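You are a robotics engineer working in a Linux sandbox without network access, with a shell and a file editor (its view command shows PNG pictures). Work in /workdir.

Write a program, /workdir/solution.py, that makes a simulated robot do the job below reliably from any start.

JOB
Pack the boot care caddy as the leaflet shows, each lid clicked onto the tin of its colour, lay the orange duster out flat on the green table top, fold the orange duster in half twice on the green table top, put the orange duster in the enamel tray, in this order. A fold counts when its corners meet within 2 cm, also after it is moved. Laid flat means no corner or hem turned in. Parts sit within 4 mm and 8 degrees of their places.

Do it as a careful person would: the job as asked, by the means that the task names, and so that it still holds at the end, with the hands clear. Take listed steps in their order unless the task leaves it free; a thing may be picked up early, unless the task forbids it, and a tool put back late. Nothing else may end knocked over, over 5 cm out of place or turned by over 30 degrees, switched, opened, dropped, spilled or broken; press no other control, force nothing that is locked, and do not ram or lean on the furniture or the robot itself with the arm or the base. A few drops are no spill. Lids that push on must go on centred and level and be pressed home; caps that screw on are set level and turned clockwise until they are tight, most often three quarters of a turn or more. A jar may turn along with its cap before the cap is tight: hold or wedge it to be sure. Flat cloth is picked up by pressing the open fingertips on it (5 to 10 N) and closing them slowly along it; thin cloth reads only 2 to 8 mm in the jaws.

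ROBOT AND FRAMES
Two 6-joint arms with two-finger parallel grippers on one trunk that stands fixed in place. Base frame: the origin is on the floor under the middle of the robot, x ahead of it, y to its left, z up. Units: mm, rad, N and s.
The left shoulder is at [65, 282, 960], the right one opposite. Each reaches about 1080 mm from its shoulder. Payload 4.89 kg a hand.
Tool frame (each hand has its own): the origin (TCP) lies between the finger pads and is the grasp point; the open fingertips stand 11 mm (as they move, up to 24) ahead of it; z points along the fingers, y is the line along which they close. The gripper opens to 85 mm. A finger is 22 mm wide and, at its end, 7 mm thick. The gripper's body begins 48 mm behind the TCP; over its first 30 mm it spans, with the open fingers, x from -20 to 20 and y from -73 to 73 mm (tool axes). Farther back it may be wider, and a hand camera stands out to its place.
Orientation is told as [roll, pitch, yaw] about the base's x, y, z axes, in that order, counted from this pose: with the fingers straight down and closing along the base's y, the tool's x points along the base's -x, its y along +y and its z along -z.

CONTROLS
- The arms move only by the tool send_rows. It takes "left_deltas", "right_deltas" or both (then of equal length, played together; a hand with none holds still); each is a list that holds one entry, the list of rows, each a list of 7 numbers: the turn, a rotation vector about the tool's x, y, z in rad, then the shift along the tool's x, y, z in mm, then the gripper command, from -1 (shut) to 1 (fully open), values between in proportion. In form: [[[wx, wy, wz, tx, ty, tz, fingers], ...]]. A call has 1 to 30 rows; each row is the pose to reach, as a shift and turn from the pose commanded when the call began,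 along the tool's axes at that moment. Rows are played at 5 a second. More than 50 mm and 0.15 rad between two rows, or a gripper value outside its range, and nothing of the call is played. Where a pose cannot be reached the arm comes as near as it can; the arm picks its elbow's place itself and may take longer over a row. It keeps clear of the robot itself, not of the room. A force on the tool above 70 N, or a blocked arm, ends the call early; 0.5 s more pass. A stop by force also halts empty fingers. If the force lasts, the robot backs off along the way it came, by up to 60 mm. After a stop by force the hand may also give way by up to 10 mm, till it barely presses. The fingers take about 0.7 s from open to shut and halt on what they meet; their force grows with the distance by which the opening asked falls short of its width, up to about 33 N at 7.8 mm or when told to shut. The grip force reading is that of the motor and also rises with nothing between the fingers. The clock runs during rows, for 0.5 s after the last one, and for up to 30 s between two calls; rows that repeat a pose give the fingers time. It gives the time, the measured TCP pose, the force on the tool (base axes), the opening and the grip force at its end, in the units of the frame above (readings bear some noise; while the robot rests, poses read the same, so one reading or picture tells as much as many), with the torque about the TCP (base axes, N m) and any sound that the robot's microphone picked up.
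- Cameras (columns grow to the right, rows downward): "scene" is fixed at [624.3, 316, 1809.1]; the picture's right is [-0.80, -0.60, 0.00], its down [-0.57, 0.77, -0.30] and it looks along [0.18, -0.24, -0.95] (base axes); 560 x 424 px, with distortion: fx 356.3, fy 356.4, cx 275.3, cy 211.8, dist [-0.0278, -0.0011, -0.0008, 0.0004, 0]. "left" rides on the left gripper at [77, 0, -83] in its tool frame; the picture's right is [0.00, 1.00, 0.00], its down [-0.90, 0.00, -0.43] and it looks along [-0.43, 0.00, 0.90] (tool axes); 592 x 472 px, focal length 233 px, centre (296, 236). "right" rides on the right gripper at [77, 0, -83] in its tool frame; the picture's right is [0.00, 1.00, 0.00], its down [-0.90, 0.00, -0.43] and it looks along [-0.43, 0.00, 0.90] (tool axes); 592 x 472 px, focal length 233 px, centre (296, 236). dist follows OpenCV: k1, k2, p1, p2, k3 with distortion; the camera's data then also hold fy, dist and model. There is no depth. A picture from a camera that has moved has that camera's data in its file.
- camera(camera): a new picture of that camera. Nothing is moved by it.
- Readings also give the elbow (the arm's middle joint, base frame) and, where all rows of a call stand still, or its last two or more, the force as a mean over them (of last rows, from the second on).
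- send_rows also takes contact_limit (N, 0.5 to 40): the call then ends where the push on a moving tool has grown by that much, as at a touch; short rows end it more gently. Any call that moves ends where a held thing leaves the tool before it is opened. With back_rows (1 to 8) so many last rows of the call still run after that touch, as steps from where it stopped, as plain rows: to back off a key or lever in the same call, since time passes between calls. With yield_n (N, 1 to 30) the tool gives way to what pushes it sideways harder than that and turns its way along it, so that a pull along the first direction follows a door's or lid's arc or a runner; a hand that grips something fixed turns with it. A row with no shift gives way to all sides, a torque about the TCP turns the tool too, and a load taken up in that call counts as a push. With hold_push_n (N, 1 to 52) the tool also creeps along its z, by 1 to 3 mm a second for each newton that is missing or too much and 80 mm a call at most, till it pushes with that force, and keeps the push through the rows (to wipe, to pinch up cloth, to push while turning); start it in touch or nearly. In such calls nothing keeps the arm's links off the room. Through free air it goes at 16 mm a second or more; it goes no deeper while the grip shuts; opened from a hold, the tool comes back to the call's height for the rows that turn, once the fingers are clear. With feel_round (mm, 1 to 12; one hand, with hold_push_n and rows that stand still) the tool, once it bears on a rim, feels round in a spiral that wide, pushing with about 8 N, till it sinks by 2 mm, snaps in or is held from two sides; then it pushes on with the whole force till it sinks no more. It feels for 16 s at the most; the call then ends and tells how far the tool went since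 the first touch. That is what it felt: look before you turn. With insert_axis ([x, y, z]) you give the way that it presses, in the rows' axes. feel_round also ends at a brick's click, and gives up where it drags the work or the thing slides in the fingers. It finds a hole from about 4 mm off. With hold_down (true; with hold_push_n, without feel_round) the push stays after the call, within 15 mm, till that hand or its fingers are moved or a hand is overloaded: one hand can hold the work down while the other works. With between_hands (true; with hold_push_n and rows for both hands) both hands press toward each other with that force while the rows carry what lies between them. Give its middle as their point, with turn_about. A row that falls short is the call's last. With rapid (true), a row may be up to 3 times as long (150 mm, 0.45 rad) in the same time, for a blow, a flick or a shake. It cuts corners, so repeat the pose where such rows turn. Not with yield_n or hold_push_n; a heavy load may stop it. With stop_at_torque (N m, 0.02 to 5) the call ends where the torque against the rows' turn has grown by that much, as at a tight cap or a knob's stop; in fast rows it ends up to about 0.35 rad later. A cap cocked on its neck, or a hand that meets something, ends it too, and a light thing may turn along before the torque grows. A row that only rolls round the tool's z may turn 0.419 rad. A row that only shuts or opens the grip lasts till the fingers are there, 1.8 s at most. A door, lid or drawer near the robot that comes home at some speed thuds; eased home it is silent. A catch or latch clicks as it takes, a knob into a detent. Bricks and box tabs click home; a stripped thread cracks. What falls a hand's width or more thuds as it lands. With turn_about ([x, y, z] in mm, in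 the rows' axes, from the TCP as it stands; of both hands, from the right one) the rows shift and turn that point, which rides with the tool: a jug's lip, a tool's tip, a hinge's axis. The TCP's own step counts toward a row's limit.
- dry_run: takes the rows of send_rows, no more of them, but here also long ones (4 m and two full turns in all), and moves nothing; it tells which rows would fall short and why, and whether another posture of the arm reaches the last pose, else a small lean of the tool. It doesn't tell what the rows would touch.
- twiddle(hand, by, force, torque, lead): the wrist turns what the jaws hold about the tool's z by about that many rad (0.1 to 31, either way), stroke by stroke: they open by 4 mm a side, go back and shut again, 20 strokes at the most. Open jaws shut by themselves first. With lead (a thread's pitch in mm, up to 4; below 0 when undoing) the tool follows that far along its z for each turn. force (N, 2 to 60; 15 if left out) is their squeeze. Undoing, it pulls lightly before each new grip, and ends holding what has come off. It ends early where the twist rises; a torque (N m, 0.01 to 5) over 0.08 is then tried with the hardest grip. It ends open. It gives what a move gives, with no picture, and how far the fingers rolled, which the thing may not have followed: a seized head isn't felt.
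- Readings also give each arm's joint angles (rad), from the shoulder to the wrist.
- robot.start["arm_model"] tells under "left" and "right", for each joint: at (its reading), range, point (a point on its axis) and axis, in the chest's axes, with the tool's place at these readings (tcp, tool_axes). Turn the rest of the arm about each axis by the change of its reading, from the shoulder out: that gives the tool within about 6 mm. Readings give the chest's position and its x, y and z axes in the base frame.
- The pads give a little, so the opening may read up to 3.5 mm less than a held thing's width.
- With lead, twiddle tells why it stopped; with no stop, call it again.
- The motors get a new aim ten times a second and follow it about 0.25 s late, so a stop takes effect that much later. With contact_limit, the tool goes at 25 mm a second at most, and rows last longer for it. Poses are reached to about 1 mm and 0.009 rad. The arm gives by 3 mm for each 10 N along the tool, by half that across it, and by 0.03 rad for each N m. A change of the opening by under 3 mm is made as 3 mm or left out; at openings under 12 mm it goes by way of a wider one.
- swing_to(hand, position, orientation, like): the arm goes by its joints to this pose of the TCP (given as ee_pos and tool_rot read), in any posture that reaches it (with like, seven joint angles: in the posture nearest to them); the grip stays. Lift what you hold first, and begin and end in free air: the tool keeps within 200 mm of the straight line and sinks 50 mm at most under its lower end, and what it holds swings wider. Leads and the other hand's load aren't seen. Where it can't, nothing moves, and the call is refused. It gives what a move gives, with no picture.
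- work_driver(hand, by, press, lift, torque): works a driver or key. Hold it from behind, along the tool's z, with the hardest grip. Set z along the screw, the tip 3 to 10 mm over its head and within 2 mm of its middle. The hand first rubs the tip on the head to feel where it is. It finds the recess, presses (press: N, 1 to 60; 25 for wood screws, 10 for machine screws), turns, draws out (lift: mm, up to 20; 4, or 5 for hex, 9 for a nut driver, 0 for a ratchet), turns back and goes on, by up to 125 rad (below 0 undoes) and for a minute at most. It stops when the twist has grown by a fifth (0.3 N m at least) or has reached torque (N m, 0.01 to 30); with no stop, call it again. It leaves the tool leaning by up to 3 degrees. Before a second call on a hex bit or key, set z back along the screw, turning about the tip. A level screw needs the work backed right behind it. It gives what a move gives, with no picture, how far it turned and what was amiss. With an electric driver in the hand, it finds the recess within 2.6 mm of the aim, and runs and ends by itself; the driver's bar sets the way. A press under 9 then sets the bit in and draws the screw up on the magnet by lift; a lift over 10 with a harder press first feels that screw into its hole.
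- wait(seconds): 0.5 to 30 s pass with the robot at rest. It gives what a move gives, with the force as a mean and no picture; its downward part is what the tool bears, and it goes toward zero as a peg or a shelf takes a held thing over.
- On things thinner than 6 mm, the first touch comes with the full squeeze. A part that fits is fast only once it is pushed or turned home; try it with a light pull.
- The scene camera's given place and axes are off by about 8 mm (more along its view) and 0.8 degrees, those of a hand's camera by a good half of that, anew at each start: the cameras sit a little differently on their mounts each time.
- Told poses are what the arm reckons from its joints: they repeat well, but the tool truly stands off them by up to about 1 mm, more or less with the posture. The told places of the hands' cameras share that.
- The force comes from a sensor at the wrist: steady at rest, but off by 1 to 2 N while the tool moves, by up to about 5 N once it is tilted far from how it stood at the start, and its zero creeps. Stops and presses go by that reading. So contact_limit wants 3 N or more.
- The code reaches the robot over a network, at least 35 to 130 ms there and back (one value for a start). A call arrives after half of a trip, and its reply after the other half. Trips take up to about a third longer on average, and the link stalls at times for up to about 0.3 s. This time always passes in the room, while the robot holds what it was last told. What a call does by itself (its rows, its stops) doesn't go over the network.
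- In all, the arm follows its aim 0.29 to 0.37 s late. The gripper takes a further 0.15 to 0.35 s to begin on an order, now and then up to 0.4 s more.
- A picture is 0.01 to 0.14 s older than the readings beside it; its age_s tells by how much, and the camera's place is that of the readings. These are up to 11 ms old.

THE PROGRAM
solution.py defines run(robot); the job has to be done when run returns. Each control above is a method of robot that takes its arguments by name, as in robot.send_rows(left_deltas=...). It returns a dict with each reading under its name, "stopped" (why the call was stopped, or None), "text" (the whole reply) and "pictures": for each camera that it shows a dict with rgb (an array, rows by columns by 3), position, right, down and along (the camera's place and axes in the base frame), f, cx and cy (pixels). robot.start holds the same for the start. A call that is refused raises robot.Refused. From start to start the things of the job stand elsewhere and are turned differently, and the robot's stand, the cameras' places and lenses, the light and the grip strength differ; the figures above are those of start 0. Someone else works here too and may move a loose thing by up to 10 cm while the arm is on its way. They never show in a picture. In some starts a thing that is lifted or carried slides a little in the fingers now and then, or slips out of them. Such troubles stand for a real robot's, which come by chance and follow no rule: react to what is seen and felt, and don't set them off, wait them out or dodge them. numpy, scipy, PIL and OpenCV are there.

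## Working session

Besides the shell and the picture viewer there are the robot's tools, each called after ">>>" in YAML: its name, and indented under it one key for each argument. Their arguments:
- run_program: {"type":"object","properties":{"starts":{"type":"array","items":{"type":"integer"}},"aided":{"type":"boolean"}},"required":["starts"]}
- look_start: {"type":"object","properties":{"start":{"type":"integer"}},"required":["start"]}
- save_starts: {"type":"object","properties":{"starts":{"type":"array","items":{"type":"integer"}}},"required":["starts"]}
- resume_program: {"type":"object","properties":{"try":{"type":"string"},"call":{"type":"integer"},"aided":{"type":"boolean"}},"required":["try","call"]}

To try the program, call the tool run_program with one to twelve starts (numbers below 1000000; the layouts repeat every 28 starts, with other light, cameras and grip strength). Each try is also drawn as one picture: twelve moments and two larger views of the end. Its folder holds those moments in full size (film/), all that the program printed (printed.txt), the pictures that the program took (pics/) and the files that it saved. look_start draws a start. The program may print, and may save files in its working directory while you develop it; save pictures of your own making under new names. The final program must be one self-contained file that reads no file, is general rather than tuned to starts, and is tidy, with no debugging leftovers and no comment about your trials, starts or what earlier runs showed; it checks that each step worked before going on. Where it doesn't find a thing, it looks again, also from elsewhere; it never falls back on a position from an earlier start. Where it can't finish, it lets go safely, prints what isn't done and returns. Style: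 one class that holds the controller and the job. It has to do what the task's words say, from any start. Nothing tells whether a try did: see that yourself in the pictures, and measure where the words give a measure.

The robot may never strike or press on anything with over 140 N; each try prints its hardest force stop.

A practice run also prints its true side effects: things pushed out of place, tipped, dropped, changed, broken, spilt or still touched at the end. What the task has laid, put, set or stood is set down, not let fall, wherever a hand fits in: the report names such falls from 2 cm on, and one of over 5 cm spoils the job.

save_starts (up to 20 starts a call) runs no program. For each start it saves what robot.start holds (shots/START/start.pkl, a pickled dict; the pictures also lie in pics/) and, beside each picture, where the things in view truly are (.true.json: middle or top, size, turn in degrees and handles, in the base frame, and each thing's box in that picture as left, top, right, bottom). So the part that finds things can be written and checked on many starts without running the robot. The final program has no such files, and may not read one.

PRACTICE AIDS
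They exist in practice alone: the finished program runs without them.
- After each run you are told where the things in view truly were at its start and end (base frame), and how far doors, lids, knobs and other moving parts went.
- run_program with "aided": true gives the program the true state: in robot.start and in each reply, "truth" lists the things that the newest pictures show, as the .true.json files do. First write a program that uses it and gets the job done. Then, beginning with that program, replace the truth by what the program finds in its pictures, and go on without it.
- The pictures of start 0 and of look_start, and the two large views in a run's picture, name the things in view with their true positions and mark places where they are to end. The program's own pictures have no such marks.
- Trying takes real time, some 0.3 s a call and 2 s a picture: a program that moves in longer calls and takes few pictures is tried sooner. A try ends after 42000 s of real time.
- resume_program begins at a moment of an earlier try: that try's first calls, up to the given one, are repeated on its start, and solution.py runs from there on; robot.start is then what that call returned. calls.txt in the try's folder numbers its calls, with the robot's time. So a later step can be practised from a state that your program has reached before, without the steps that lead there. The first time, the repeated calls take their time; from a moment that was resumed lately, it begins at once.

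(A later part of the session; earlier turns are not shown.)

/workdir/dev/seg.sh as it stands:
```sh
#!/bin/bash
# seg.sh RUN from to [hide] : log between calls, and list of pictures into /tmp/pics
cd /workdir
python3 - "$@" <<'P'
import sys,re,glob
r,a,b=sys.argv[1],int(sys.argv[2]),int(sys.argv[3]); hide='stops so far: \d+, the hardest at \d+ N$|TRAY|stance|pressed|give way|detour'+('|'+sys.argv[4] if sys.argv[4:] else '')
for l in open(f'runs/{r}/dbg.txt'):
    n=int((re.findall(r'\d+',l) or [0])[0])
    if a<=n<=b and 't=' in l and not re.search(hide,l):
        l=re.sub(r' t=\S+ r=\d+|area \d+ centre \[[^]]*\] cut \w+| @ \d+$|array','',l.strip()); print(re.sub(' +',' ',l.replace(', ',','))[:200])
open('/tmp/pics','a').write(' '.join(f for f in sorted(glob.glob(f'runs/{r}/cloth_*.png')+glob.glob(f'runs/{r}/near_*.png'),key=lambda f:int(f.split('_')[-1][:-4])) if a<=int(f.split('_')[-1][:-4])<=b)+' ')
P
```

View /workdir/v/a.png

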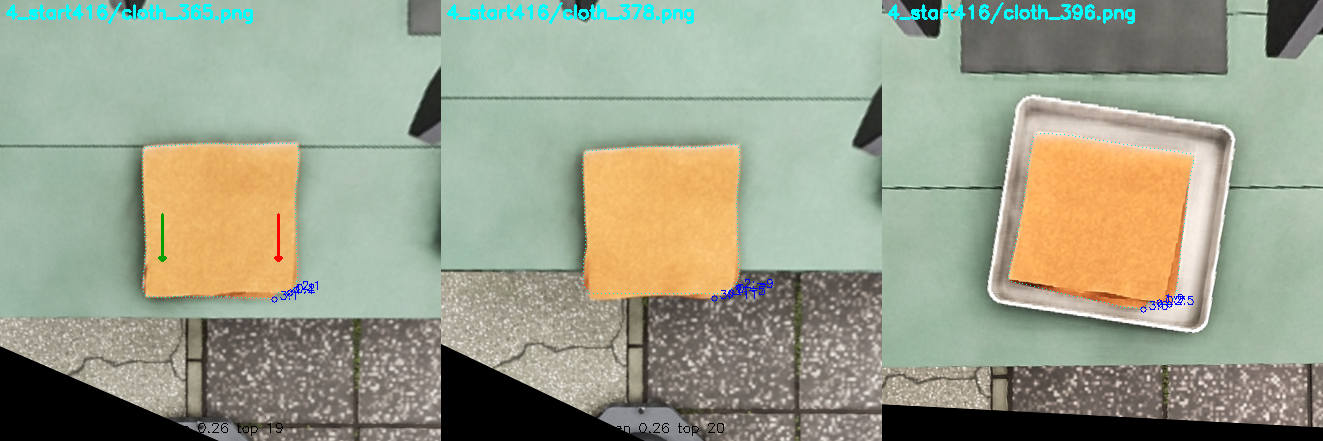

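```bash
cd /workdir; wc -l src/*.py; sed -n 775,1060p src/f_cloth.py
```

```text
   234 src/a_head.py
   212 src/b_motion.py
   260 src/c_vision.py
   162 src/d_survey.py
   281 src/e_caddy.py
   202 src/e_fallen.py
  1048 src/f_cloth.py
    19 src/y_run.py
   126 src/z_debug.py
  2544 total
                self.spread()

    # ---------------------------------------------------------------- folding

    def juts(self, seen):
        return ((seen.rim - self.bench.edge) @ self.bench.ahead).min() < -5

    def slide(self, seen, length, jut):
        """Slides a duster that is so long until it lies square to the table's edge and juts out over it by so much.
        Tells whether there was any need."""
        bench, frame = self.bench, self.frame(seen)
        goal = bench.edge + (length / 2 - jut) * bench.ahead
        middle = frame.centre + frame.ahead * (np.percentile((seen.rim - frame.centre) @ frame.ahead, 95) - length / 2)
        swing, ahead = wrap(heading(bench.ahead) - frame.yaw), (goal - middle) @ bench.ahead
        self.P('present', length, goal - middle, np.degrees(swing))  #DBG
        if abs(ahead) + abs(swing) * frame.width / 2 < 6 and abs((goal - middle) @ bench.aside) < 40:
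            return False
        leading = middle + np.sign(ahead - 5) * (length / 2 - 60) * frame.ahead
        places = {hand: leading + side * max(0.37 * frame.width, 52) * frame.aside for hand, side in SIDE.items()}
        self.glide(places, middle, [(goal, swing)], 5.0 if frame.width > 200 else 10.0, self.slack(seen, places))
        return True

    def present(self, seen, length, jut):
        """Makes the near side of the duster, which is about so long, jut out evenly over the table's edge.
        Gives how it is seen then, and its length."""
        length = max(np.ptp(np.percentile(seen.rim @ self.frame(seen).ahead, (5, 95))), length - 3)
        for _ in range(4):
            if not self.slide(seen, length, jut + 3 * (self.misses % 3)):
                return seen, length
            seen = self.see_duster()
        raise RuntimeError("the duster does not slide into place")

    @staticmethod
    def jaw(hand, direction, lean, toe):
        """The yaw and lean of a hand that leans toward a heading with one finger over the other,
        toed in by an angle and with its camera on the outer side."""
        yaw = direction - SIDE[hand] * np.pi / 2
        tilt, turned = split(turn(pointing(direction, lean)) @ tool_axes(yaw, toe))
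        return yaw + wrap(turned - yaw), tilt

    def clasp(self, seen, toes, layers, most):
        """Takes the jutting corners by their faces. The lower finger scoops the hem up,
        the upper one comes down to leave a slit, and both stroke outward to uncurl loose corners
        before they shut on so many layers, or up to a most. Gives where and how each hand holds."""
        edge, ahead, aside = self.bench.edge, self.bench.ahead, self.bench.aside
        along, across = ((seen.rim - edge) @ np.transpose([ahead, aside])).T
        across = across[(along > 0) & (along < 25)]
        places = {hand: edge - (3.5 + 10 * abs(toe)) * ahead + SIDE[hand] * ((SIDE[hand] * across).max() - INSET) * aside
                  for hand, toe in toes.items()}
        strokes = {hand: SIDE[hand] * aside * (layers == 1 or hand == self.tray_hand()) for hand in toes}
        leans, stroke, slit = dict.fromkeys(toes, 1.25), 44, 4 + 3 * layers

        def station(out, height, opening, inward):
            stances = {}
            for hand, toe in toes.items():
                yaw, tilt = self.jaw(hand, heading(ahead), leans[hand], toe)
                axes = turn(tilt) @ tool_axes(yaw)
                middle = axes @ (0, opening / 2 * np.sign(axes[2, 1]), fingertip(0) - fingertip(opening))
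                stances[hand] = at(places[hand] - out * ahead - inward * strokes[hand], TABLE + height) + middle, yaw, tilt
            return stances

        def lowest():
            return [{hand: self.leaned(hand, tip, turn(tilt) @ tool_axes(yaw))
                     for hand, (tip, yaw, tilt) in station(out, -40, 64, stroke).items()} for out in (42, 0)]

        for hand in toes:
            while leans[hand] > 0.9 and not all(self.reaches(hand, poses[hand]) for poses in lowest()):
                leans[hand] -= 0.05
        while stroke and min(map(self.gap, lowest())) < 18:
            stroke -= 4
        self.P('clasp', places, leans, stroke)  #DBG
        self.sweep(station(42, 80, 64, stroke), step=45, opening=64)
        self.sweep(station(42, -40, 64, stroke), station(12, -40, 64, stroke), settle=1)
        self.sweep(*(station(*spot, 64, stroke) for spot in ((0, -38), (2, -22), (4, -10), (8, -1))), step=7, settle=1)
        self.dbg_peek(toes, 'scooped')  #DBG
        for opening in (48, 34, 20, slit):
            self.sweep(station(9, 0, opening, stroke), opening=opening, settle=1)
        self.sweep(station(4, 0, slit, stroke / 2), station(2, 0, slit, 0), step=6, settle=1)
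        self.dbg_peek(toes, 'stroked')  #DBG
        self.sweep(station(0, 1, 0, 0), opening=0, settle=3)
        self.dbg2('clasped')  #DBG
        if not all(0.75 * layers < self.width(hand) < 1.1 * most + 2.2 for hand in toes):
            self.sweep(station(0, 0, 26, 0), opening=26, settle=3)
            self.sweep(station(42, 0, 26, 0), station(42, 140, 26, 0), step=20)
            raise RuntimeError("the duster's corners were not caught")
        self.pinched = {hand: -SIDE[hand] * np.pi / 2 for hand in toes}
        return {hand: SimpleNamespace(place=places[hand], toe=toe, lean=leans[hand]) for hand, toe in toes.items()}

    def lead(self, holds, *course, **options):
        """Leads both clasping hands through a course of distances ahead of their places, heights and leans."""
        ahead = self.bench.ahead
        self.sweep(*[{hand: (at(hold.place + along * ahead, TABLE + height),
                             *self.jaw(hand, heading(ahead), min(lean, hold.lean - 0.1), hold.toe))
                      for hand, hold in holds.items()} for along, height, lean in course], **options)
        self.check_grip()

    def raise_hem(self, seen, layers, most):
        """Clasps both jutting corners and lifts them till the duster hangs before the table; gives the holds."""
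        limits = (-0.1, 0.28) if layers == 1 else (0.05, 0.37)
        holds = self.clasp(seen, {hand: np.clip(0.25 - side * self.bench.askew / 4, *limits) for hand, side in SIDE.items()},
                           layers, most)
        self.lead(holds, (5, 60, 0.9), (0, 150, 0.4), (-38, 304, 0.1), step=25, settle=2)
        return holds

    def fold(self, seen, layers):
        """Lifts the duster by its near corners, drapes it back on the table with the other two toward the robot,
        and lays the ones it holds on those."""
        ahead, aside = self.bench.ahead, self.bench.aside
        seen, length = self.present(seen, SHEET, 28)
        holds = self.raise_hem(seen, layers, layers)
        places = {hand: hold.place for hand, hold in holds.items()}
        low = 12 + 8 * max(hold.toe for hold in holds.values())
        self.lead(holds, (-38, 195, 0.1), (60, 168, 0), (222, 137, 0), step=22, settle=1)
        self.lead(holds, (187, 107, 0.3), (142, 66, 0.7), step=15, settle=2)
        shifts = []
        for hand, side in SIDE.items():
            below = self.silhouette(self.look(hand), places[hand], 5.0, 3000)
            self.dbg_cloth(below)  #DBG
            if below:
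                taken = ((places[hand] @ aside + side * INSET) * aside
                         + (self.outermost(seen, side * aside + ahead) @ ahead - length) * ahead)
                shifts.append(self.outermost(below, side * aside - ahead) - taken)
        self.P('shifts', shifts)  #DBG
        shifts = [shift for shift in shifts if np.linalg.norm(shift - 70 * ahead) < 45]
        if not shifts:
            raise RuntimeError("the duster's lower corners are not to be seen")
        row = places["left"] - places["right"]
        middle = places["right"] + row / 2 + np.mean(shifts, 0) - 4.5 * ahead
        row = np.linalg.norm(row) * unit(row + shifts[0] - shifts[-1])
        for hand, hold in holds.items():
            hold.place = middle + SIDE[hand] * row / 2
        self.lead(holds, (10, 35, 0.9), (0, low, 1.0), step=12, settle=2)
        self.dbg_peek(holds, 'over')  #DBG
        self.pinched.clear()
        self.lead(holds, (0, low + 3, 1.0), opening=14, settle=3)
        self.lead(holds, (-34, low + 5, 1.0), step=9)
        self.lead(holds, (-40, 140, 0.6), opening=60)
        self.duster = middle + 50 * ahead

    def fold_first(self, seen):
        frame = self.frame(seen)
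        if abs(wrap(heading(self.bench.ahead) - frame.yaw)) > 0.2 or np.linalg.norm(frame.centre - self.bench.centre) > 70:
            return self.square_up(seen)
        self.loose = heading(-self.bench.ahead)
        self.fold(seen, 1)

    def tray_hand(self):
        return min(SIDE, key=lambda hand: np.linalg.norm(self.things[TRAY][0] - self.shoulder(hand)))

    def loose_side(self, frame):
        """The heading in which the loose hems of the duster face after its first fold."""
        return snap(self.loose, frame.yaw + np.pi / 2 * (frame.depth > frame.width), 2)

    def fold_second(self, seen):
        """Turns the folded duster's loose hems to the side of the hand that will stow it; once they are there, folds it."""
        frame = self.frame(seen)
        self.loose = self.loose_side(frame)
        swing = wrap(heading(SIDE[self.tray_hand()] * self.bench.aside) - self.loose)
        if abs(swing) < 0.2:
            return self.fold(seen, 2)
        swing = np.clip(swing, -1.7, 1.7)
        self.turn_round(seen, frame.centre, swing, 8.0, self.loose + np.pi / 2)
        self.loose += swing

    def stow(self, seen):
        """Lifts the folded duster by its four corners and lays it down along a diagonal of the tray.
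        A short drag at the end draws the layers even."""
        self.see_tray([])
        seen, _ = self.present(seen, SHEET / 2, 31)
        hand, (tray, axes) = self.tray_hand(), self.things[TRAY]
        self.park(OTHER[hand])
        hold = self.clasp(seen, {hand: 0.5 - 0.2 * ramp(abs(self.bench.askew), 0.5, 1.2)}, 4, 4)[hand]
        diagonal = heading(self.bench.ahead - SIDE[hand] * self.bench.aside)

        def station(origin, direction, along, height, lean):
            """The hand leans less than it should where its arm would come too low."""
            tip = at(origin + along * toward(direction), TABLE + height)
            yaw, tilt = self.jaw(hand, direction, lean, hold.toe - 0.68)
            if lean > 0.6 and self.arm_room(hand, self.leaned(hand, tip, turn(tilt) @ tool_axes(yaw))) < 30:
                return station(origin, direction, along, height, lean - 0.05)
            return {hand: (tip, yaw, tilt)}

        def over_tray(direction, *course):
            """The duster hangs a little askew from the hand, so the hand's course is as much askew the other way."""
            origin = tray[:2] + 11 * SIDE[hand] * toward(direction + np.pi / 2)
            return [station(origin, direction + 0.11 * SIDE[hand], *spot) for spot in course]

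        def strain(direction):
            cost = abs(direction - diagonal)
            for stances in over_tray(direction, (122, 225, 0), (-83, 42, 1.1)):
                tip, yaw, tilt = stances[hand]
                tool = turn(tilt) @ tool_axes(yaw)
                reach, _, roll, _ = self.posture(hand, (tip - fingertip(0) * tool[:, 2], tool))
                cost += max(reach - 806, 0) / 60 + 9 * (abs(roll) > 2.95)
            return cost

        direction = min(diagonal + wrap(heading(axes[:, 0]) + np.arange(1, 8, 2) * np.pi / 4 - diagonal), key=strain)
        self.P('stow', np.degrees([diagonal, direction]), strain(direction))  #DBG
        self.sweep(*(station(hold.place, diagonal, *spot) for spot in ((10, 60, 0.8), (60, 150, 0.3), (80, 225, 0))),
                   *over_tray(direction, (122, 225, 0)), step=23, settle=3)
        self.check_grip()
        self.dbg_peek([hand], 'hang')  #DBG
        self.sweep(*over_tray(direction, (130, 190, 0), (92, 178, 0.35), (32, 150, 0.8), (-30, 98, 1.1), (-66, 52, 1.1),
                              (-83, 42, 1.1), (-83, 27, 0.75), (-82, 18, 0.58)), step=15, settle=2)
        self.dbg_peek([hand], 'laid')  #DBG
        self.pinched.clear()
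        self.grip(hand, 14, 4)
        self.sweep(*over_tray(direction, (-93, 29, 0.6), (-108, 56, 0.6)), step=9)
        self.sweep(*over_tray(direction, (-114, 140, 0.4)), opening=60)
        self.duster = tray[:2]

    def progress(self, seen, before):
        """How many of the duster's four steps are seen to be done, when so many were before the last move."""
        frame = self.frame(seen)
        short, long = sorted((frame.depth, frame.width))
        outside = self.outside_tray(seen.rim)
        corners = self.corners(seen.rim)  #DBG
        self.P('frame', round(np.degrees(heading(frame.ahead)), 1), round(frame.depth), round(frame.width), 'area', round(seen.area / 900, 1), 'fill', round(frame.fill, 3), np.degrees([c.angle for c in corners]).round(), 'juts' * bool(self.juts(seen)), round(outside.max()))  #DBG
        if self.lies_flat(seen) and not self.juts(seen) or before == 1 and seen.area > 0.92 * SHEET ** 2:
            return 1
        if before and short < 158 and frame.fill > 0.9 and 275 < self.hem(seen, self.loose_side(frame)).length < 310:
            return 2
        if before > 1 and long < 180 and frame.fill > 0.85 and (outside.min() > 0 or outside.max() < 10):
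            return 3 if outside.min() > 0 else 4
        return 0

    def put_down(self):
        """After a mishap, lays down on the bench whatever the hands still hold."""
        for hand in [hand for hand in self.pinched if self.width(hand) < 0.7]:
            self.let_go([hand])
            self.park(hand)
        if not self.pinched:
            return
        edge, ahead, aside = self.bench.edge, self.bench.ahead, self.bench.aside
        middle = np.mean([self.tip(hand) for hand in self.pinched], 0)
        height, self.duster = middle[2] - TABLE, middle[:2]
        try:
            if height > 30 or (middle[:2] - edge) @ ahead < 50:
                origin = edge + np.clip((middle[:2] - edge) @ aside, -100, 100) * aside
                self.lay(middle[:2], ahead, [(0, max(height, 70))])
                self.lay(origin, ahead, [(110, max(height, 70)), (190, 15)])
                self.duster = self.bench.centre
        except RuntimeError:
            self.sweep({hand: (at(self.tip(hand), TABLE + 30), *split(self.pose(hand)[1])[::-1]) for hand in self.pinched},
                       contact_limit=5)
        finally:
            self.let_go(list(self.pinched))

    def finish_duster(self):
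        """Takes the duster through its four steps, each time by what is seen; gives how many are done.
        Where a step keeps failing, it begins anew."""
        steps, done = (self.flatten, self.fold_first, self.fold_second, self.stow), 0
        for _ in range(ROUNDS):
            try:
                self.put_down()
                if self.bench is None:
                    self.prepare_bench()
                seen, done = self.see_duster(), done if self.misses < 3 else 0
                if done and self.juts(seen) and self.slide(seen, self.frame(seen).depth, -18):
                    seen = self.see_duster()
                done = self.progress(seen, done)
                self.dbg_round(done)  #DBG
                if done == len(steps):
                    break
                steps[done](seen)
                self.misses = 0
            except (RuntimeError, self.robot.Refused) as trouble:
                self.P('TROUBLE', trouble, 0, [f.name for f in traceback.extract_tb(trouble.__traceback__)])  #DBG
                self.misses += 1
                if self.misses > (8 if self.duster is not None else 1):
                    print("Giving up:", trouble)
                    break
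        return done
```

```bash
cd /workdir; rm -f /tmp/pics; dev/seg.sh 094_start416 268 326 2>/dev/null | cut -c1-220; cat /tmp/pics
```

```text
273 CLOTH open 0.9 top 752.0 [[848,147,741],[585,141,710],[585,-143,708],[842,-145,752]]
273 frame -0.7 270 298 area 85.4 fill 0.955 [90. 77. 86. 93.] juts 382
273 ROUND done 0 open 0.9 top 12.0 pairs [261. 265. 284. 292. 387. 393.]
279 glided left tip [833.4 112.8 740.3] F [-2. -0.9 5.1] w 0.0 | right tip [ 832.4 -109.8 740.7] F [-1.8 1.7 6.9] w 0.0 |
283 CLOTH open 1.0 top 752.0 [[897,150,741],[604,142,741],[603,-142,741],[893,-144,752]]
283 frame -0.2 303 299 area 97.4 fill 0.966 [100. 78. 86. 103.] 393
283 ROUND done 1 open 1.0 top 12.0 pairs [284. 290. 293. 294. 407. 414.]
283 present 298.7797210413686 [-35.5 1.3] 0.0
289 glided left tip [625.4 115.8 740.2] F [ 1.6 -1.1 5.6] w 0.0 | right tip [ 624.5 -111.5 740.5] F [1.3 0.9 2.9] w 0.0 |
293 CLOTH open 0.99 top 752.0 [[864,151,741],[579,145,727],[577,-142,726],[859,-141,752]]
293 present 298.7797210413686 [-2.1 -1.7] 0.0
293 clasp {'left': ([586.1,138.6]),'right': ([ 585.3,-130.4])} {'left': 1.25,'right': 1.25} 44
302 clasped left tip [585.9 138.6 740.9] F [-1.1 -1.2 1.3] w 2.2 | right tip [ 584.9 -130.9 740.7] F [ 0.2 -4.3 3. ] w 2.2 |
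306 CLOTH open 0.61 top 819.0 [[624,152,741],[718,149,818],[717,-142,818],[624,-140,743]]
307 CLOTH open 0.61 top 819.0 [[624,152,741],[718,149,818],[717,-142,818],[624,-140,743]]
307 shifts [([59.5, 0.5]),([38.1,13.1])]
314 CLOTH open 0.53 top 759.0 [[624,152,741],[624,159,741],[603,-133,741],[623,-142,742]]
314 frame -3.7 157 312 area 51.5 fill 0.95 [104. 80. 83. 94.] 382
314 ROUND done 2 open 0.53 top 19.0 pairs [ 7. 22. 286. 293. 294. 301.]
320 glided left tip [652.9 1.8 742.7] F [0.5 2.3 6.8] w 0.0 | right tip [857.1 0.7 740.9] F [-0.7 -2.9 7.9] w 0.0 |
324 CLOTH open 0.52 top 759.0 [[606,-69,741],[600,-70,741],[895,-77,741],[902,-56,743]]
324 frame -0.7 311 154 area 50.4 fill 0.949 [ 93. 105. 78. 88.] 319
324 ROUND done 2 open 0.52 top 19.0 pairs [ 6. 22. 289. 295. 296. 302.]
324 present 303.9073963363985 [-36.2 3.2] 0.49999999999999434
runs/094_start416/cloth_273.png runs/094_start416/cloth_283.png runs/094_start416/cloth_293.png runs/094_start416/cloth_306.png runs/094_start416/cloth_307.png runs/094_start416/cloth_314.png runs/094_start416/cloth_324.png 
```

```bash
cd /workdir; python3 mont.py v/a.png 3 1 runs/094_start416/cloth_306.png runs/094_start416/cloth_307.png runs/094_start416/cloth_314.png; ls runs/094_start416/pics | sed -n 1,200p | tr '\n' ' '; sed -n 1,135p src/f_cloth.py
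```

```text
000_left.json 000_left.png 000_right.json 000_right.png 000_scene.json 000_scene.png 002_left.json 002_left.png 006_left.json 006_left.png 009_left.json 009_left.png 011_left.json 011_left.png 014_left.json 014_left.png 020_left.json 020_left.png 029_left.json 029_left.png 031_left.json 031_left.png 038_left.json 038_left.png 047_left.json 047_left.png 050_left.json 050_left.png 056_left.json 056_left.png 065_left.json 065_left.png 067_left.json 067_left.png 074_left.json 074_left.png 087_left.json 087_left.png 090_left.json 090_left.png 096_left.json 096_left.png 109_left.json 109_left.png 111_left.json 111_left.png 117_left.json 117_left.png 130_left.json 130_left.png 132_left.json 132_left.png 138_left.json 138_left.png 146_left.json 146_left.png 149_left.json 149_left.png 154_left.json 154_left.png 162_left.json 162_left.png 164_left.json 164_left.png 170_left.json 170_left.png 178_left.json 178_left.png 180_scene.json 180_scene.png 182_right.json 182_right.png 184_right.json 184_right.png 186_right.json 186_right.png 190_left.json 190_left.png 192_left.json 192_left.png 196_right.json 196_right.png 218_left.json 218_left.png 233_right.json 233_right.png 256_left.json 256_left.png 262_left.json 262_left.png 264_left.json 264_left.png 275_left.json 275_left.png 287_left.json 287_left.png 298_left.json 298_left.png 316_left.json 316_left.png 327_left.json 327_left.png 338_left.json 338_left.png 352_left.json 352_left.png 353_right.json 353_right.png 360_left.json 360_left.png 371_left.json 371_left.png 381_left.json 381_left.png 395_left.json 395_left.png 396_right.json 396_right.png 404_left.json 404_left.png 414_left.json 414_left.png 417_right.json 417_right.png 428_left.json 428_left.png 447_right.json 447_right.png 
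    # ---------------------------------------------------------------- seeing the duster and the tray

    def orange(self, view, places, level):
        """Where a view shows the duster's colour or its pale sheen, the caddy apart, and where it shows anything."""
        tone, shown = self.plan_view(view, places, TABLE + level)
        step, orange = places[1, 0, 0] - places[0, 0, 0], self.likeness(tone, "cloth") > 0.5
        sheen = (self.likeness(tone, "sheen") > 0.5) & (places @ self.table.axes[:2, 1] > self.table.low[1])
        orange = (shown & ndimage.binary_dilation(orange, iterations=int(12 / step), mask=sheen)).astype(np.uint8)
        margin = 4 if view.camera in self.calibrated else 14
        for name, (position, axes) in self.things.items():
            half_x, half_y, height = np.add(SIZE[shape_of(name)], margin)
            box = position + np.array(list(itertools.product((-half_x, half_x), (-half_y, half_y), (0, height)))) @ axes.T
            shadow = view.eye + (box - view.eye) * (TABLE + level - view.eye[2]) / (box - view.eye)[:, 2:]
            if name != TRAY:
                hull = cv2.convexHull(((shadow[:, 1::-1] - places[0, 0, ::-1]) / step).astype(np.int32))
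                cv2.fillConvexPoly(orange, hull, 0)
        return cv2.medianBlur(orange, 3), shown

    def silhouette(self, view, centre, level=2.0, least=10000):
        """The outline of the duster as a view shows it, counter-clockwise, with a point every millimetre."""
        places = self.grid(centre, 340, 1)
        orange, shown = self.orange(view, places, level)
        local = (places @ self.table.axes[:2, :2])
        orange *= np.all((local > self.table.low - 25) & (local < self.table.high), -1)
        contours, _ = cv2.findContours(orange, cv2.RETR_EXTERNAL, cv2.CHAIN_APPROX_NONE)
        contour = max(contours, key=cv2.contourArea, default=None)
        if contour is None or cv2.contourArea(contour) < least:
            return None
        contour = contour[:, 0, ::-1]
        cut = ndimage.binary_dilation(np.pad(~shown[1:-1, 1:-1], 1, constant_values=True), iterations=3)
        rim = ndimage.gaussian_filter1d(places[0, 0] + contour, 1.5, axis=0, mode="wrap")
        area = cv2.contourArea(rim.astype(np.float32), oriented=True)
        rim = np.concatenate([rim, rim[:1]])[::int(np.sign(area))]
        walked = np.concatenate([[0], np.cumsum(np.linalg.norm(np.diff(rim, axis=0), axis=1))])
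        rim = np.stack([np.interp(np.arange(int(walked[-1])), walked, rim[:, k]) for k in (0, 1)], 1)
        moments = cv2.moments(rim.astype(np.float32))
        return SimpleNamespace(rim=rim, area=abs(area), cut=cut[tuple(contour.T)].sum() > 8, view=view,
                               centre=np.array([moments["m10"], moments["m01"]]) / moments["m00"])

    def spot_duster(self, views):
        """Where the views show the largest patch of the duster's colour on the table."""
        places = self.grid((700, 0), 900, 5)
        local = places @ self.table.axes[:2, :2]
        inside = np.all((local > self.table.low) & (local < self.table.high - 20), -1)
        patches = []
        for view in views:
            labels, count = ndimage.label(self.orange(view, places, 15)[0] * inside)
            patches += [places[labels == label + 1] for label in range(count)]
        largest = max(patches, key=len, default=[])
        return largest.mean(0) if len(largest) > 250 else None

    def see_duster(self):
        """Looks at the duster from above until all of it is in the picture, searching the table if need be."""
        spots = self.table_spots()[::3]
        for attempt in range(8):
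            if self.duster is None:
                spot = spots[attempt % len(spots)]
                hand = "left" if spot[1] > -100 else "right"
                self.park(OTHER[hand])
                self.duster = self.spot_duster([self.look_at(hand, spot, 420, opening=85), self.look("scene")])
                continue
            hand = self.packer if np.linalg.norm(self.duster - self.shoulder(self.packer)[:2]) < 995 else OTHER[self.packer]
            target = at(self.duster + 25 * unit(self.shoulder(hand)[:2] - self.duster), TABLE)
            self.park(OTHER[hand])
            seen = self.silhouette(self.look_at(hand, target, 340 + 25 * min(attempt, 3), opening=85), target)
            self.dbg_cloth(seen)  #DBG
            self.duster = seen and seen.centre
            if seen and (not seen.cut or attempt > 2):
                return seen
        raise RuntimeError("the duster is not to be seen")

    def fit_tray(self, view, pose):
        """Fits the tray to a view, allowing for a camera that sits higher or lower than it is told."""
        fit = self.fit(view, TRAY, pose, self.level_freedoms("tray", 10), slight=[(0, 0, 25, 0, 0, 0)])
        self.dbg_tray(fit)  #DBG
        if fit and fit.support > 0.6 and fit.shown > 0.7 and abs(fit.pose[0][2] - TABLE) < 20:
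            fit.pose = at(fit.pose[0], TABLE), fit.pose[1]
            return fit

    def see_tray(self, views):
        """Finds the tray, going to look at the likeliest places of it in the views.
        A camera that sees it for the first time is calibrated on it."""
        guesses = [guess for view in views for guess in self.guess_blocks(view, TRAY, (700, 0), 700)
                   if self.on_table(guess[1], -60)]
        places = [self.things[TRAY][0]] if TRAY in self.things else []
        places += [guess[1] for guess in sorted(guesses, key=lambda guess: -guess[0])[:3]]
        for place in places + self.table_spots()[::2]:
            for _ in range(2):
                hand = "left" if place[1] > 0 else "right"
                self.park(OTHER[hand])
                view = self.look_at(hand, place, 340, opening=85)
                guesses = [guess for guess in self.guess_blocks(view, TRAY, place, 330) if self.on_table(guess[1], -60)]
                if not guesses:
                    break
                score, place, yaw = guesses[0]
                fits = [self.fit_tray(view, (place, spin(yaw + quarter))) for quarter in (0, np.pi / 2)]
                fit = min(filter(None, fits), key=lambda fit: fit.error, default=None)
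                if score > 0.5 and fit:
                    if hand not in self.calibrated:
                        fits = [fit] + [self.fit_tray(self.look_at(hand, place, 280, twist), fit.pose) for twist in (-1.3, 1.3)]
                        self.calibrate(hand, [(TRAY, fit) for fit in fits if fit])
                        self.aim(view)
                        fit = self.fit_tray(view, fit.pose) or fit
                    self.things[TRAY] = fit.pose
                    return view
        raise RuntimeError("the tray is not to be seen")

    def outside_tray(self, places):
        """How far places lie outside the tray's rim."""
        position, axes = self.things[TRAY]
        return (abs((places - position[:2]) @ axes[:2, :2]) - SIZE["tray"][:2]).max(-1)

    @staticmethod
    def corner(rim, index):
        """The tip of the outline near a point of it, and the directions of the edges after and before."""
        lines = []
        for way in (1, -1):
            points = rim[(index + way * np.arange(8, 45)) % len(rim)]
            direction = np.linalg.svd(points - points.mean(0))[2][0]
            lines.append((points.mean(0), direction * np.sign(direction @ (points[-1] - points[0]))))
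        (first, after), (second, before) = lines
        tip = first + after * np.linalg.lstsq(np.stack([after, -before], 1), second - first, rcond=None)[0][0]
        sharp = np.linalg.norm(rim[(index + np.arange(-15, 16)) % len(rim)] - tip, axis=1).min() < 6
        angle = (heading(before) - heading(after)) % (2 * np.pi)
        return SimpleNamespace(tip=tip if sharp else rim[index], index=index, angle=angle, inward=toward(heading(after) + angle / 2))

    def outermost(self, seen, direction):
        return self.corner(seen.rim, np.argmax(seen.rim @ direction)).tip

    def corners(self, rim):
        """The outline's corners, in their order."""
        ahead, behind = np.roll(rim, -18, 0) - rim, rim - np.roll(rim, 18, 0)
        bend = wrap(heading(ahead.T) - heading(behind.T))
        sharpest = (bend == ndimage.maximum_filter1d(bend, 45, mode="wrap")) & (bend > 0.6)
```

View /workdir/v/a.png

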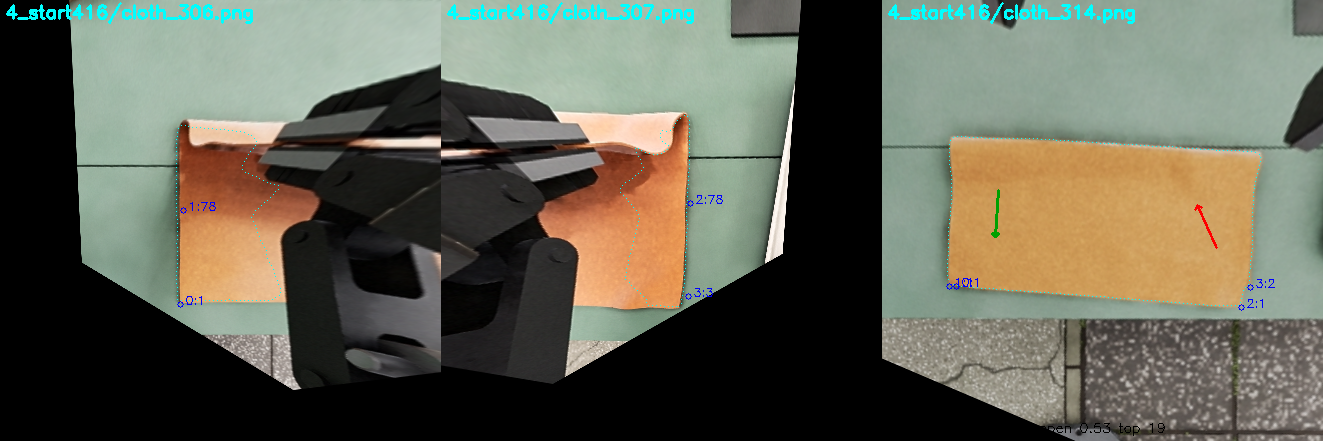

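```bash
cd /workdir; grep -n -i -E "calib|tray" runs/094_start416/printed.txt | cut -c1-250 | head -20; grep -h -E "shifts" runs/09[0-4]_start*/printed.txt | cut -c1-120 | head -70; grep -n "def calibrate" -A42 src/c_vision.py
```

```text
(no output)
```

```bash
cd /workdir; ls runs/094_start416 | head -50 | tr '\n' ' '; cat dev/seg.sh; grep -n "def calibrate" src/*.py
```

```text
calls.txt cloth_164.png cloth_183.png cloth_197.png cloth_218.png cloth_223.png cloth_225.png cloth_235.png cloth_246.png cloth_256.png cloth_273.png cloth_283.png cloth_293.png cloth_306.png cloth_307.png cloth_314.png cloth_324.png cloth_334.png cloth_347.png cloth_348.png cloth_355.png cloth_365.png cloth_378.png cloth_396.png dbg.txt film film.png log.pkl pics printed.txt solution.py #!/bin/bash
# seg.sh RUN from to [hide] : log between calls, and list of pictures into /tmp/pics
cd /workdir
python3 - "$@" <<'P'
import sys,re,glob
r,a,b=sys.argv[1],int(sys.argv[2]),int(sys.argv[3]); hide='stops so far: \d+, the hardest at \d+ N$|TRAY|stance|pressed|give way|detour'+('|'+sys.argv[4] if sys.argv[4:] else '')
for l in open(f'runs/{r}/dbg.txt'):
    n=int((re.findall(r'\d+',l) or [0])[0])
    if a<=n<=b and 't=' in l and not re.search(hide,l):
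        l=re.sub(r' t=\S+ r=\d+|area \d+ centre \[[^]]*\] cut \w+| @ \d+$|array','',l.strip()); print(re.sub(' +',' ',l.replace(', ',','))[:200])
open('/tmp/pics','a').write(' '.join(f for f in sorted(glob.glob(f'runs/{r}/cloth_*.png')+glob.glob(f'runs/{r}/near_*.png'),key=lambda f:int(f.split('_')[-1][:-4])) if a<=int(f.split('_')[-1][:-4])<=b)+' ')
P
src/d_survey.py:54:    def calibrate(self, hand, sightings):
```

```bash
cd /workdir; grep -i -E "calib|tray" runs/094_start416/dbg.txt | cut -c1-250 | head -20; for r in runs/09[0-4]_start*; do grep -h -E "shifts" $r/dbg.txt | sed "s/array//g; s/t=[^ ]* r=[0-9]*//; s/  */ /g" | cut -c1-70 | tr '\n' ' '; echo $r; done; sed -n 40,100p src/d_survey.py
```

```text
152 t=256 r=264 TRAY 0.50 0.78 1.00 [ 739.4 -319.8  728.8] 81 [732.0, -331.0, 752.0] -99.0
152 t=256 r=264 TRAY 0.41 0.74 1.00 [ 726.5 -318.5  743.9] 171 [732.0, -331.0, 752.0] -99.0
154 t=259 r=267 TRAY 0.31 1.00 1.00 [ 738.2 -318.2  734.8] 171 [732.0, -331.0, 752.0] -99.0
156 t=265 r=270 TRAY 0.43 0.77 1.00 [ 730.9 -327.2  744.4] 171 [732.0, -331.0, 752.0] -99.0
156 t=265 r=270 TRAY 0.39 0.78 1.00 [ 738.  -319.7  734.5] 171 [732.0, -331.0, 752.0] -99.0
368 t=759 r=1161 TRAY 0.51 0.89 1.00 [ 739.6 -337.7  733.6] 81 [732.0, -331.0, 752.0] -99.0
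368 t=759 r=1161 TRAY 0.37 0.75 1.00 [ 736.6 -320.5  734.9] 171 [732.0, -331.0, 752.0] -99.0
 30 shifts [([ 5.8, 69.4]), ([ 0.8, 64.7])] runs/090_start380
 30 shifts [([ 2.4, 68.4])] runs/091_start390
runs/092_start371
runs/093_start371
317 shifts [([73. , 6.5]), ([55.9, 8.8])] 358 shifts [([ 47.5, -12.4]), ([ 67.8, -11.1])] runs/094_start400
433 shifts [([64. , 2.6]), ([51.6, 8.6])] 474 shifts [([ 44. , -22.8]), ([ 71.2, -17.2])] runs/094_start401
290 shifts [([53.1, -1.9]), ([53.6, -1.5])] 331 shifts [([ 43. , -16.4]), ([65.1, -9.1])] runs/094_start403
582 shifts [([49.9, -5.4]), ([58. , 0.2])] 623 shifts [([57.1, 0.4]), ([63.5, -2.6])] runs/094_start405
340 shifts [([48.7, -8.4]), ([55.6, -4.2])] 381 shifts [([ 42. , -22.5]), ([ 68.5, -16.8])] runs/094_start407
416 shifts [([13.2, 48.9]), ([ 9.6, 75. ])] 457 shifts [([19. , 56.1]), ([23.7, 61.3])] runs/094_start408
383 shifts [([62.1, -0.1]), ([54.3, 4.6])] 424 shifts [([ 43.5, -11.3]), ([70.1, -8.8])] runs/094_start410
388 shifts [([59.8, -1.4]), ([62.6, -0.1])] 429 shifts [([57.2, -1.8]), ([68.6, -8. ])] runs/094_start412
runs/094_start414
307 shifts [([59.5, 0.5]), ([38.1, 13.1])] 348 shifts [([ 42. , -14.4]), ([65.7, -3.4])] runs/094_start416
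376 shifts [([ 0.4, 55.9]), ([-11.7, 61.9])] 417 shifts [([ 5.1, 70.3]), ([-15.8, 72.3])] runs/094_start418
344 shifts [([52.5, -9.3]), ([61.8, -7. ])] 385 shifts [([48.2, -5.8]), ([61. , -8.8])] runs/094_start419
        behind = self.things[CADDY][0][:2] - middle if CADDY in self.things else middle
        axes = axes @ spin(np.pi * (behind @ axes[:2, 1] < 0))
        low, high = np.percentile(spots @ axes[:2, :2], (0.05, 99.95), axis=0)
        if CADDY in self.things:
            low[1] = np.percentile(spots @ axes[:2, 1], 0.7)
            high[1] = low[1] + TABLE_DEPTH
        self.table = SimpleNamespace(axes=axes, low=low, high=high, back=high[1])

    def on_table(self, place, margin=0):
        if self.table is None:
            return True
        local = (place @ self.table.axes)[:2]
        return bool(np.all(local > self.table.low - margin) and np.all(local < self.table.high + margin))

    def calibrate(self, hand, sightings):
        """Finds how a hand's camera sits on its mount from things that it saw from several sides."""
        groups = []
        for name, fit in sightings:
            group = next((g for g in groups if g[0] == name and np.linalg.norm(g[1][0].pose[0] - fit.pose[0]) < 22
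                          and (name != CADDY or g[1][0].pose[1][:, 0] @ fit.pose[1][:, 0] > 0.99)), None)
            if group:
                group[1].append(fit)
            else:
                groups.append((name, [fit]))

        def misfit(values):
            errors = [values[:3] / 20, values[3:6] / 0.04]
            for (name, fits), (dx, dy, yaw) in zip(groups, values[6:].reshape(-1, 3)):
                errors.append([0.01 * yaw])
                for fit in fits:
                    axes = spin(yaw) @ fits[0].pose[1] if name == CADDY else fit.pose[1]
                    points = fits[0].pose[0] + (dx, dy, 0) + fit.local @ axes.T
                    pixels = self.project(fit.view, points, self.camera_pose(fit.view, values[:6]))
                    errors.append(fit.trust * np.sum((pixels - fit.pixels) * fit.normals, 1))
            return np.concatenate(errors)

        start = np.concatenate([self.mount.get(hand, np.zeros(6)), np.zeros(3 * len(groups))])
        for scale in (2.0, 0.4):
            start = least_squares(misfit, start, loss="cauchy", f_scale=scale, x_scale="jac", max_nfev=15).x
        self.mount[hand] = start[:6]
        self.calibrated.add(hand)

    def find_caddy(self, views):
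        """Goes to look at the likeliest places of the caddy until it is seen well."""
        guesses = [guess for view in views for guess in self.guess_blocks(view, CADDY, (700, 0), 700)
                   if self.on_table(guess[1])]
        places = [guess[1] for guess in sorted(guesses, key=lambda guess: -guess[0])]
        tried = []
        for place in places[:6] + self.table_spots():
            if any(np.linalg.norm(place - other) < 90 for other in tried):
                continue
            tried.append(place)
            hand = "left" if place[1] > 0 else "right"
            view = self.look_at(hand, place, 290, opening=85)
            fits = []
            for depth in (0, -7, 7, -14, 14, -21, 21):
                self.mount[hand] = np.array([0, 0, depth, 0, 0, 0], float)
                self.aim(view)
                fits += [(fit, self.mount[hand]) for fit in self.detect(view, [CADDY], place, 300).values()]
                if fits and fits[-1][0].merit > 0.9:
                    break
```

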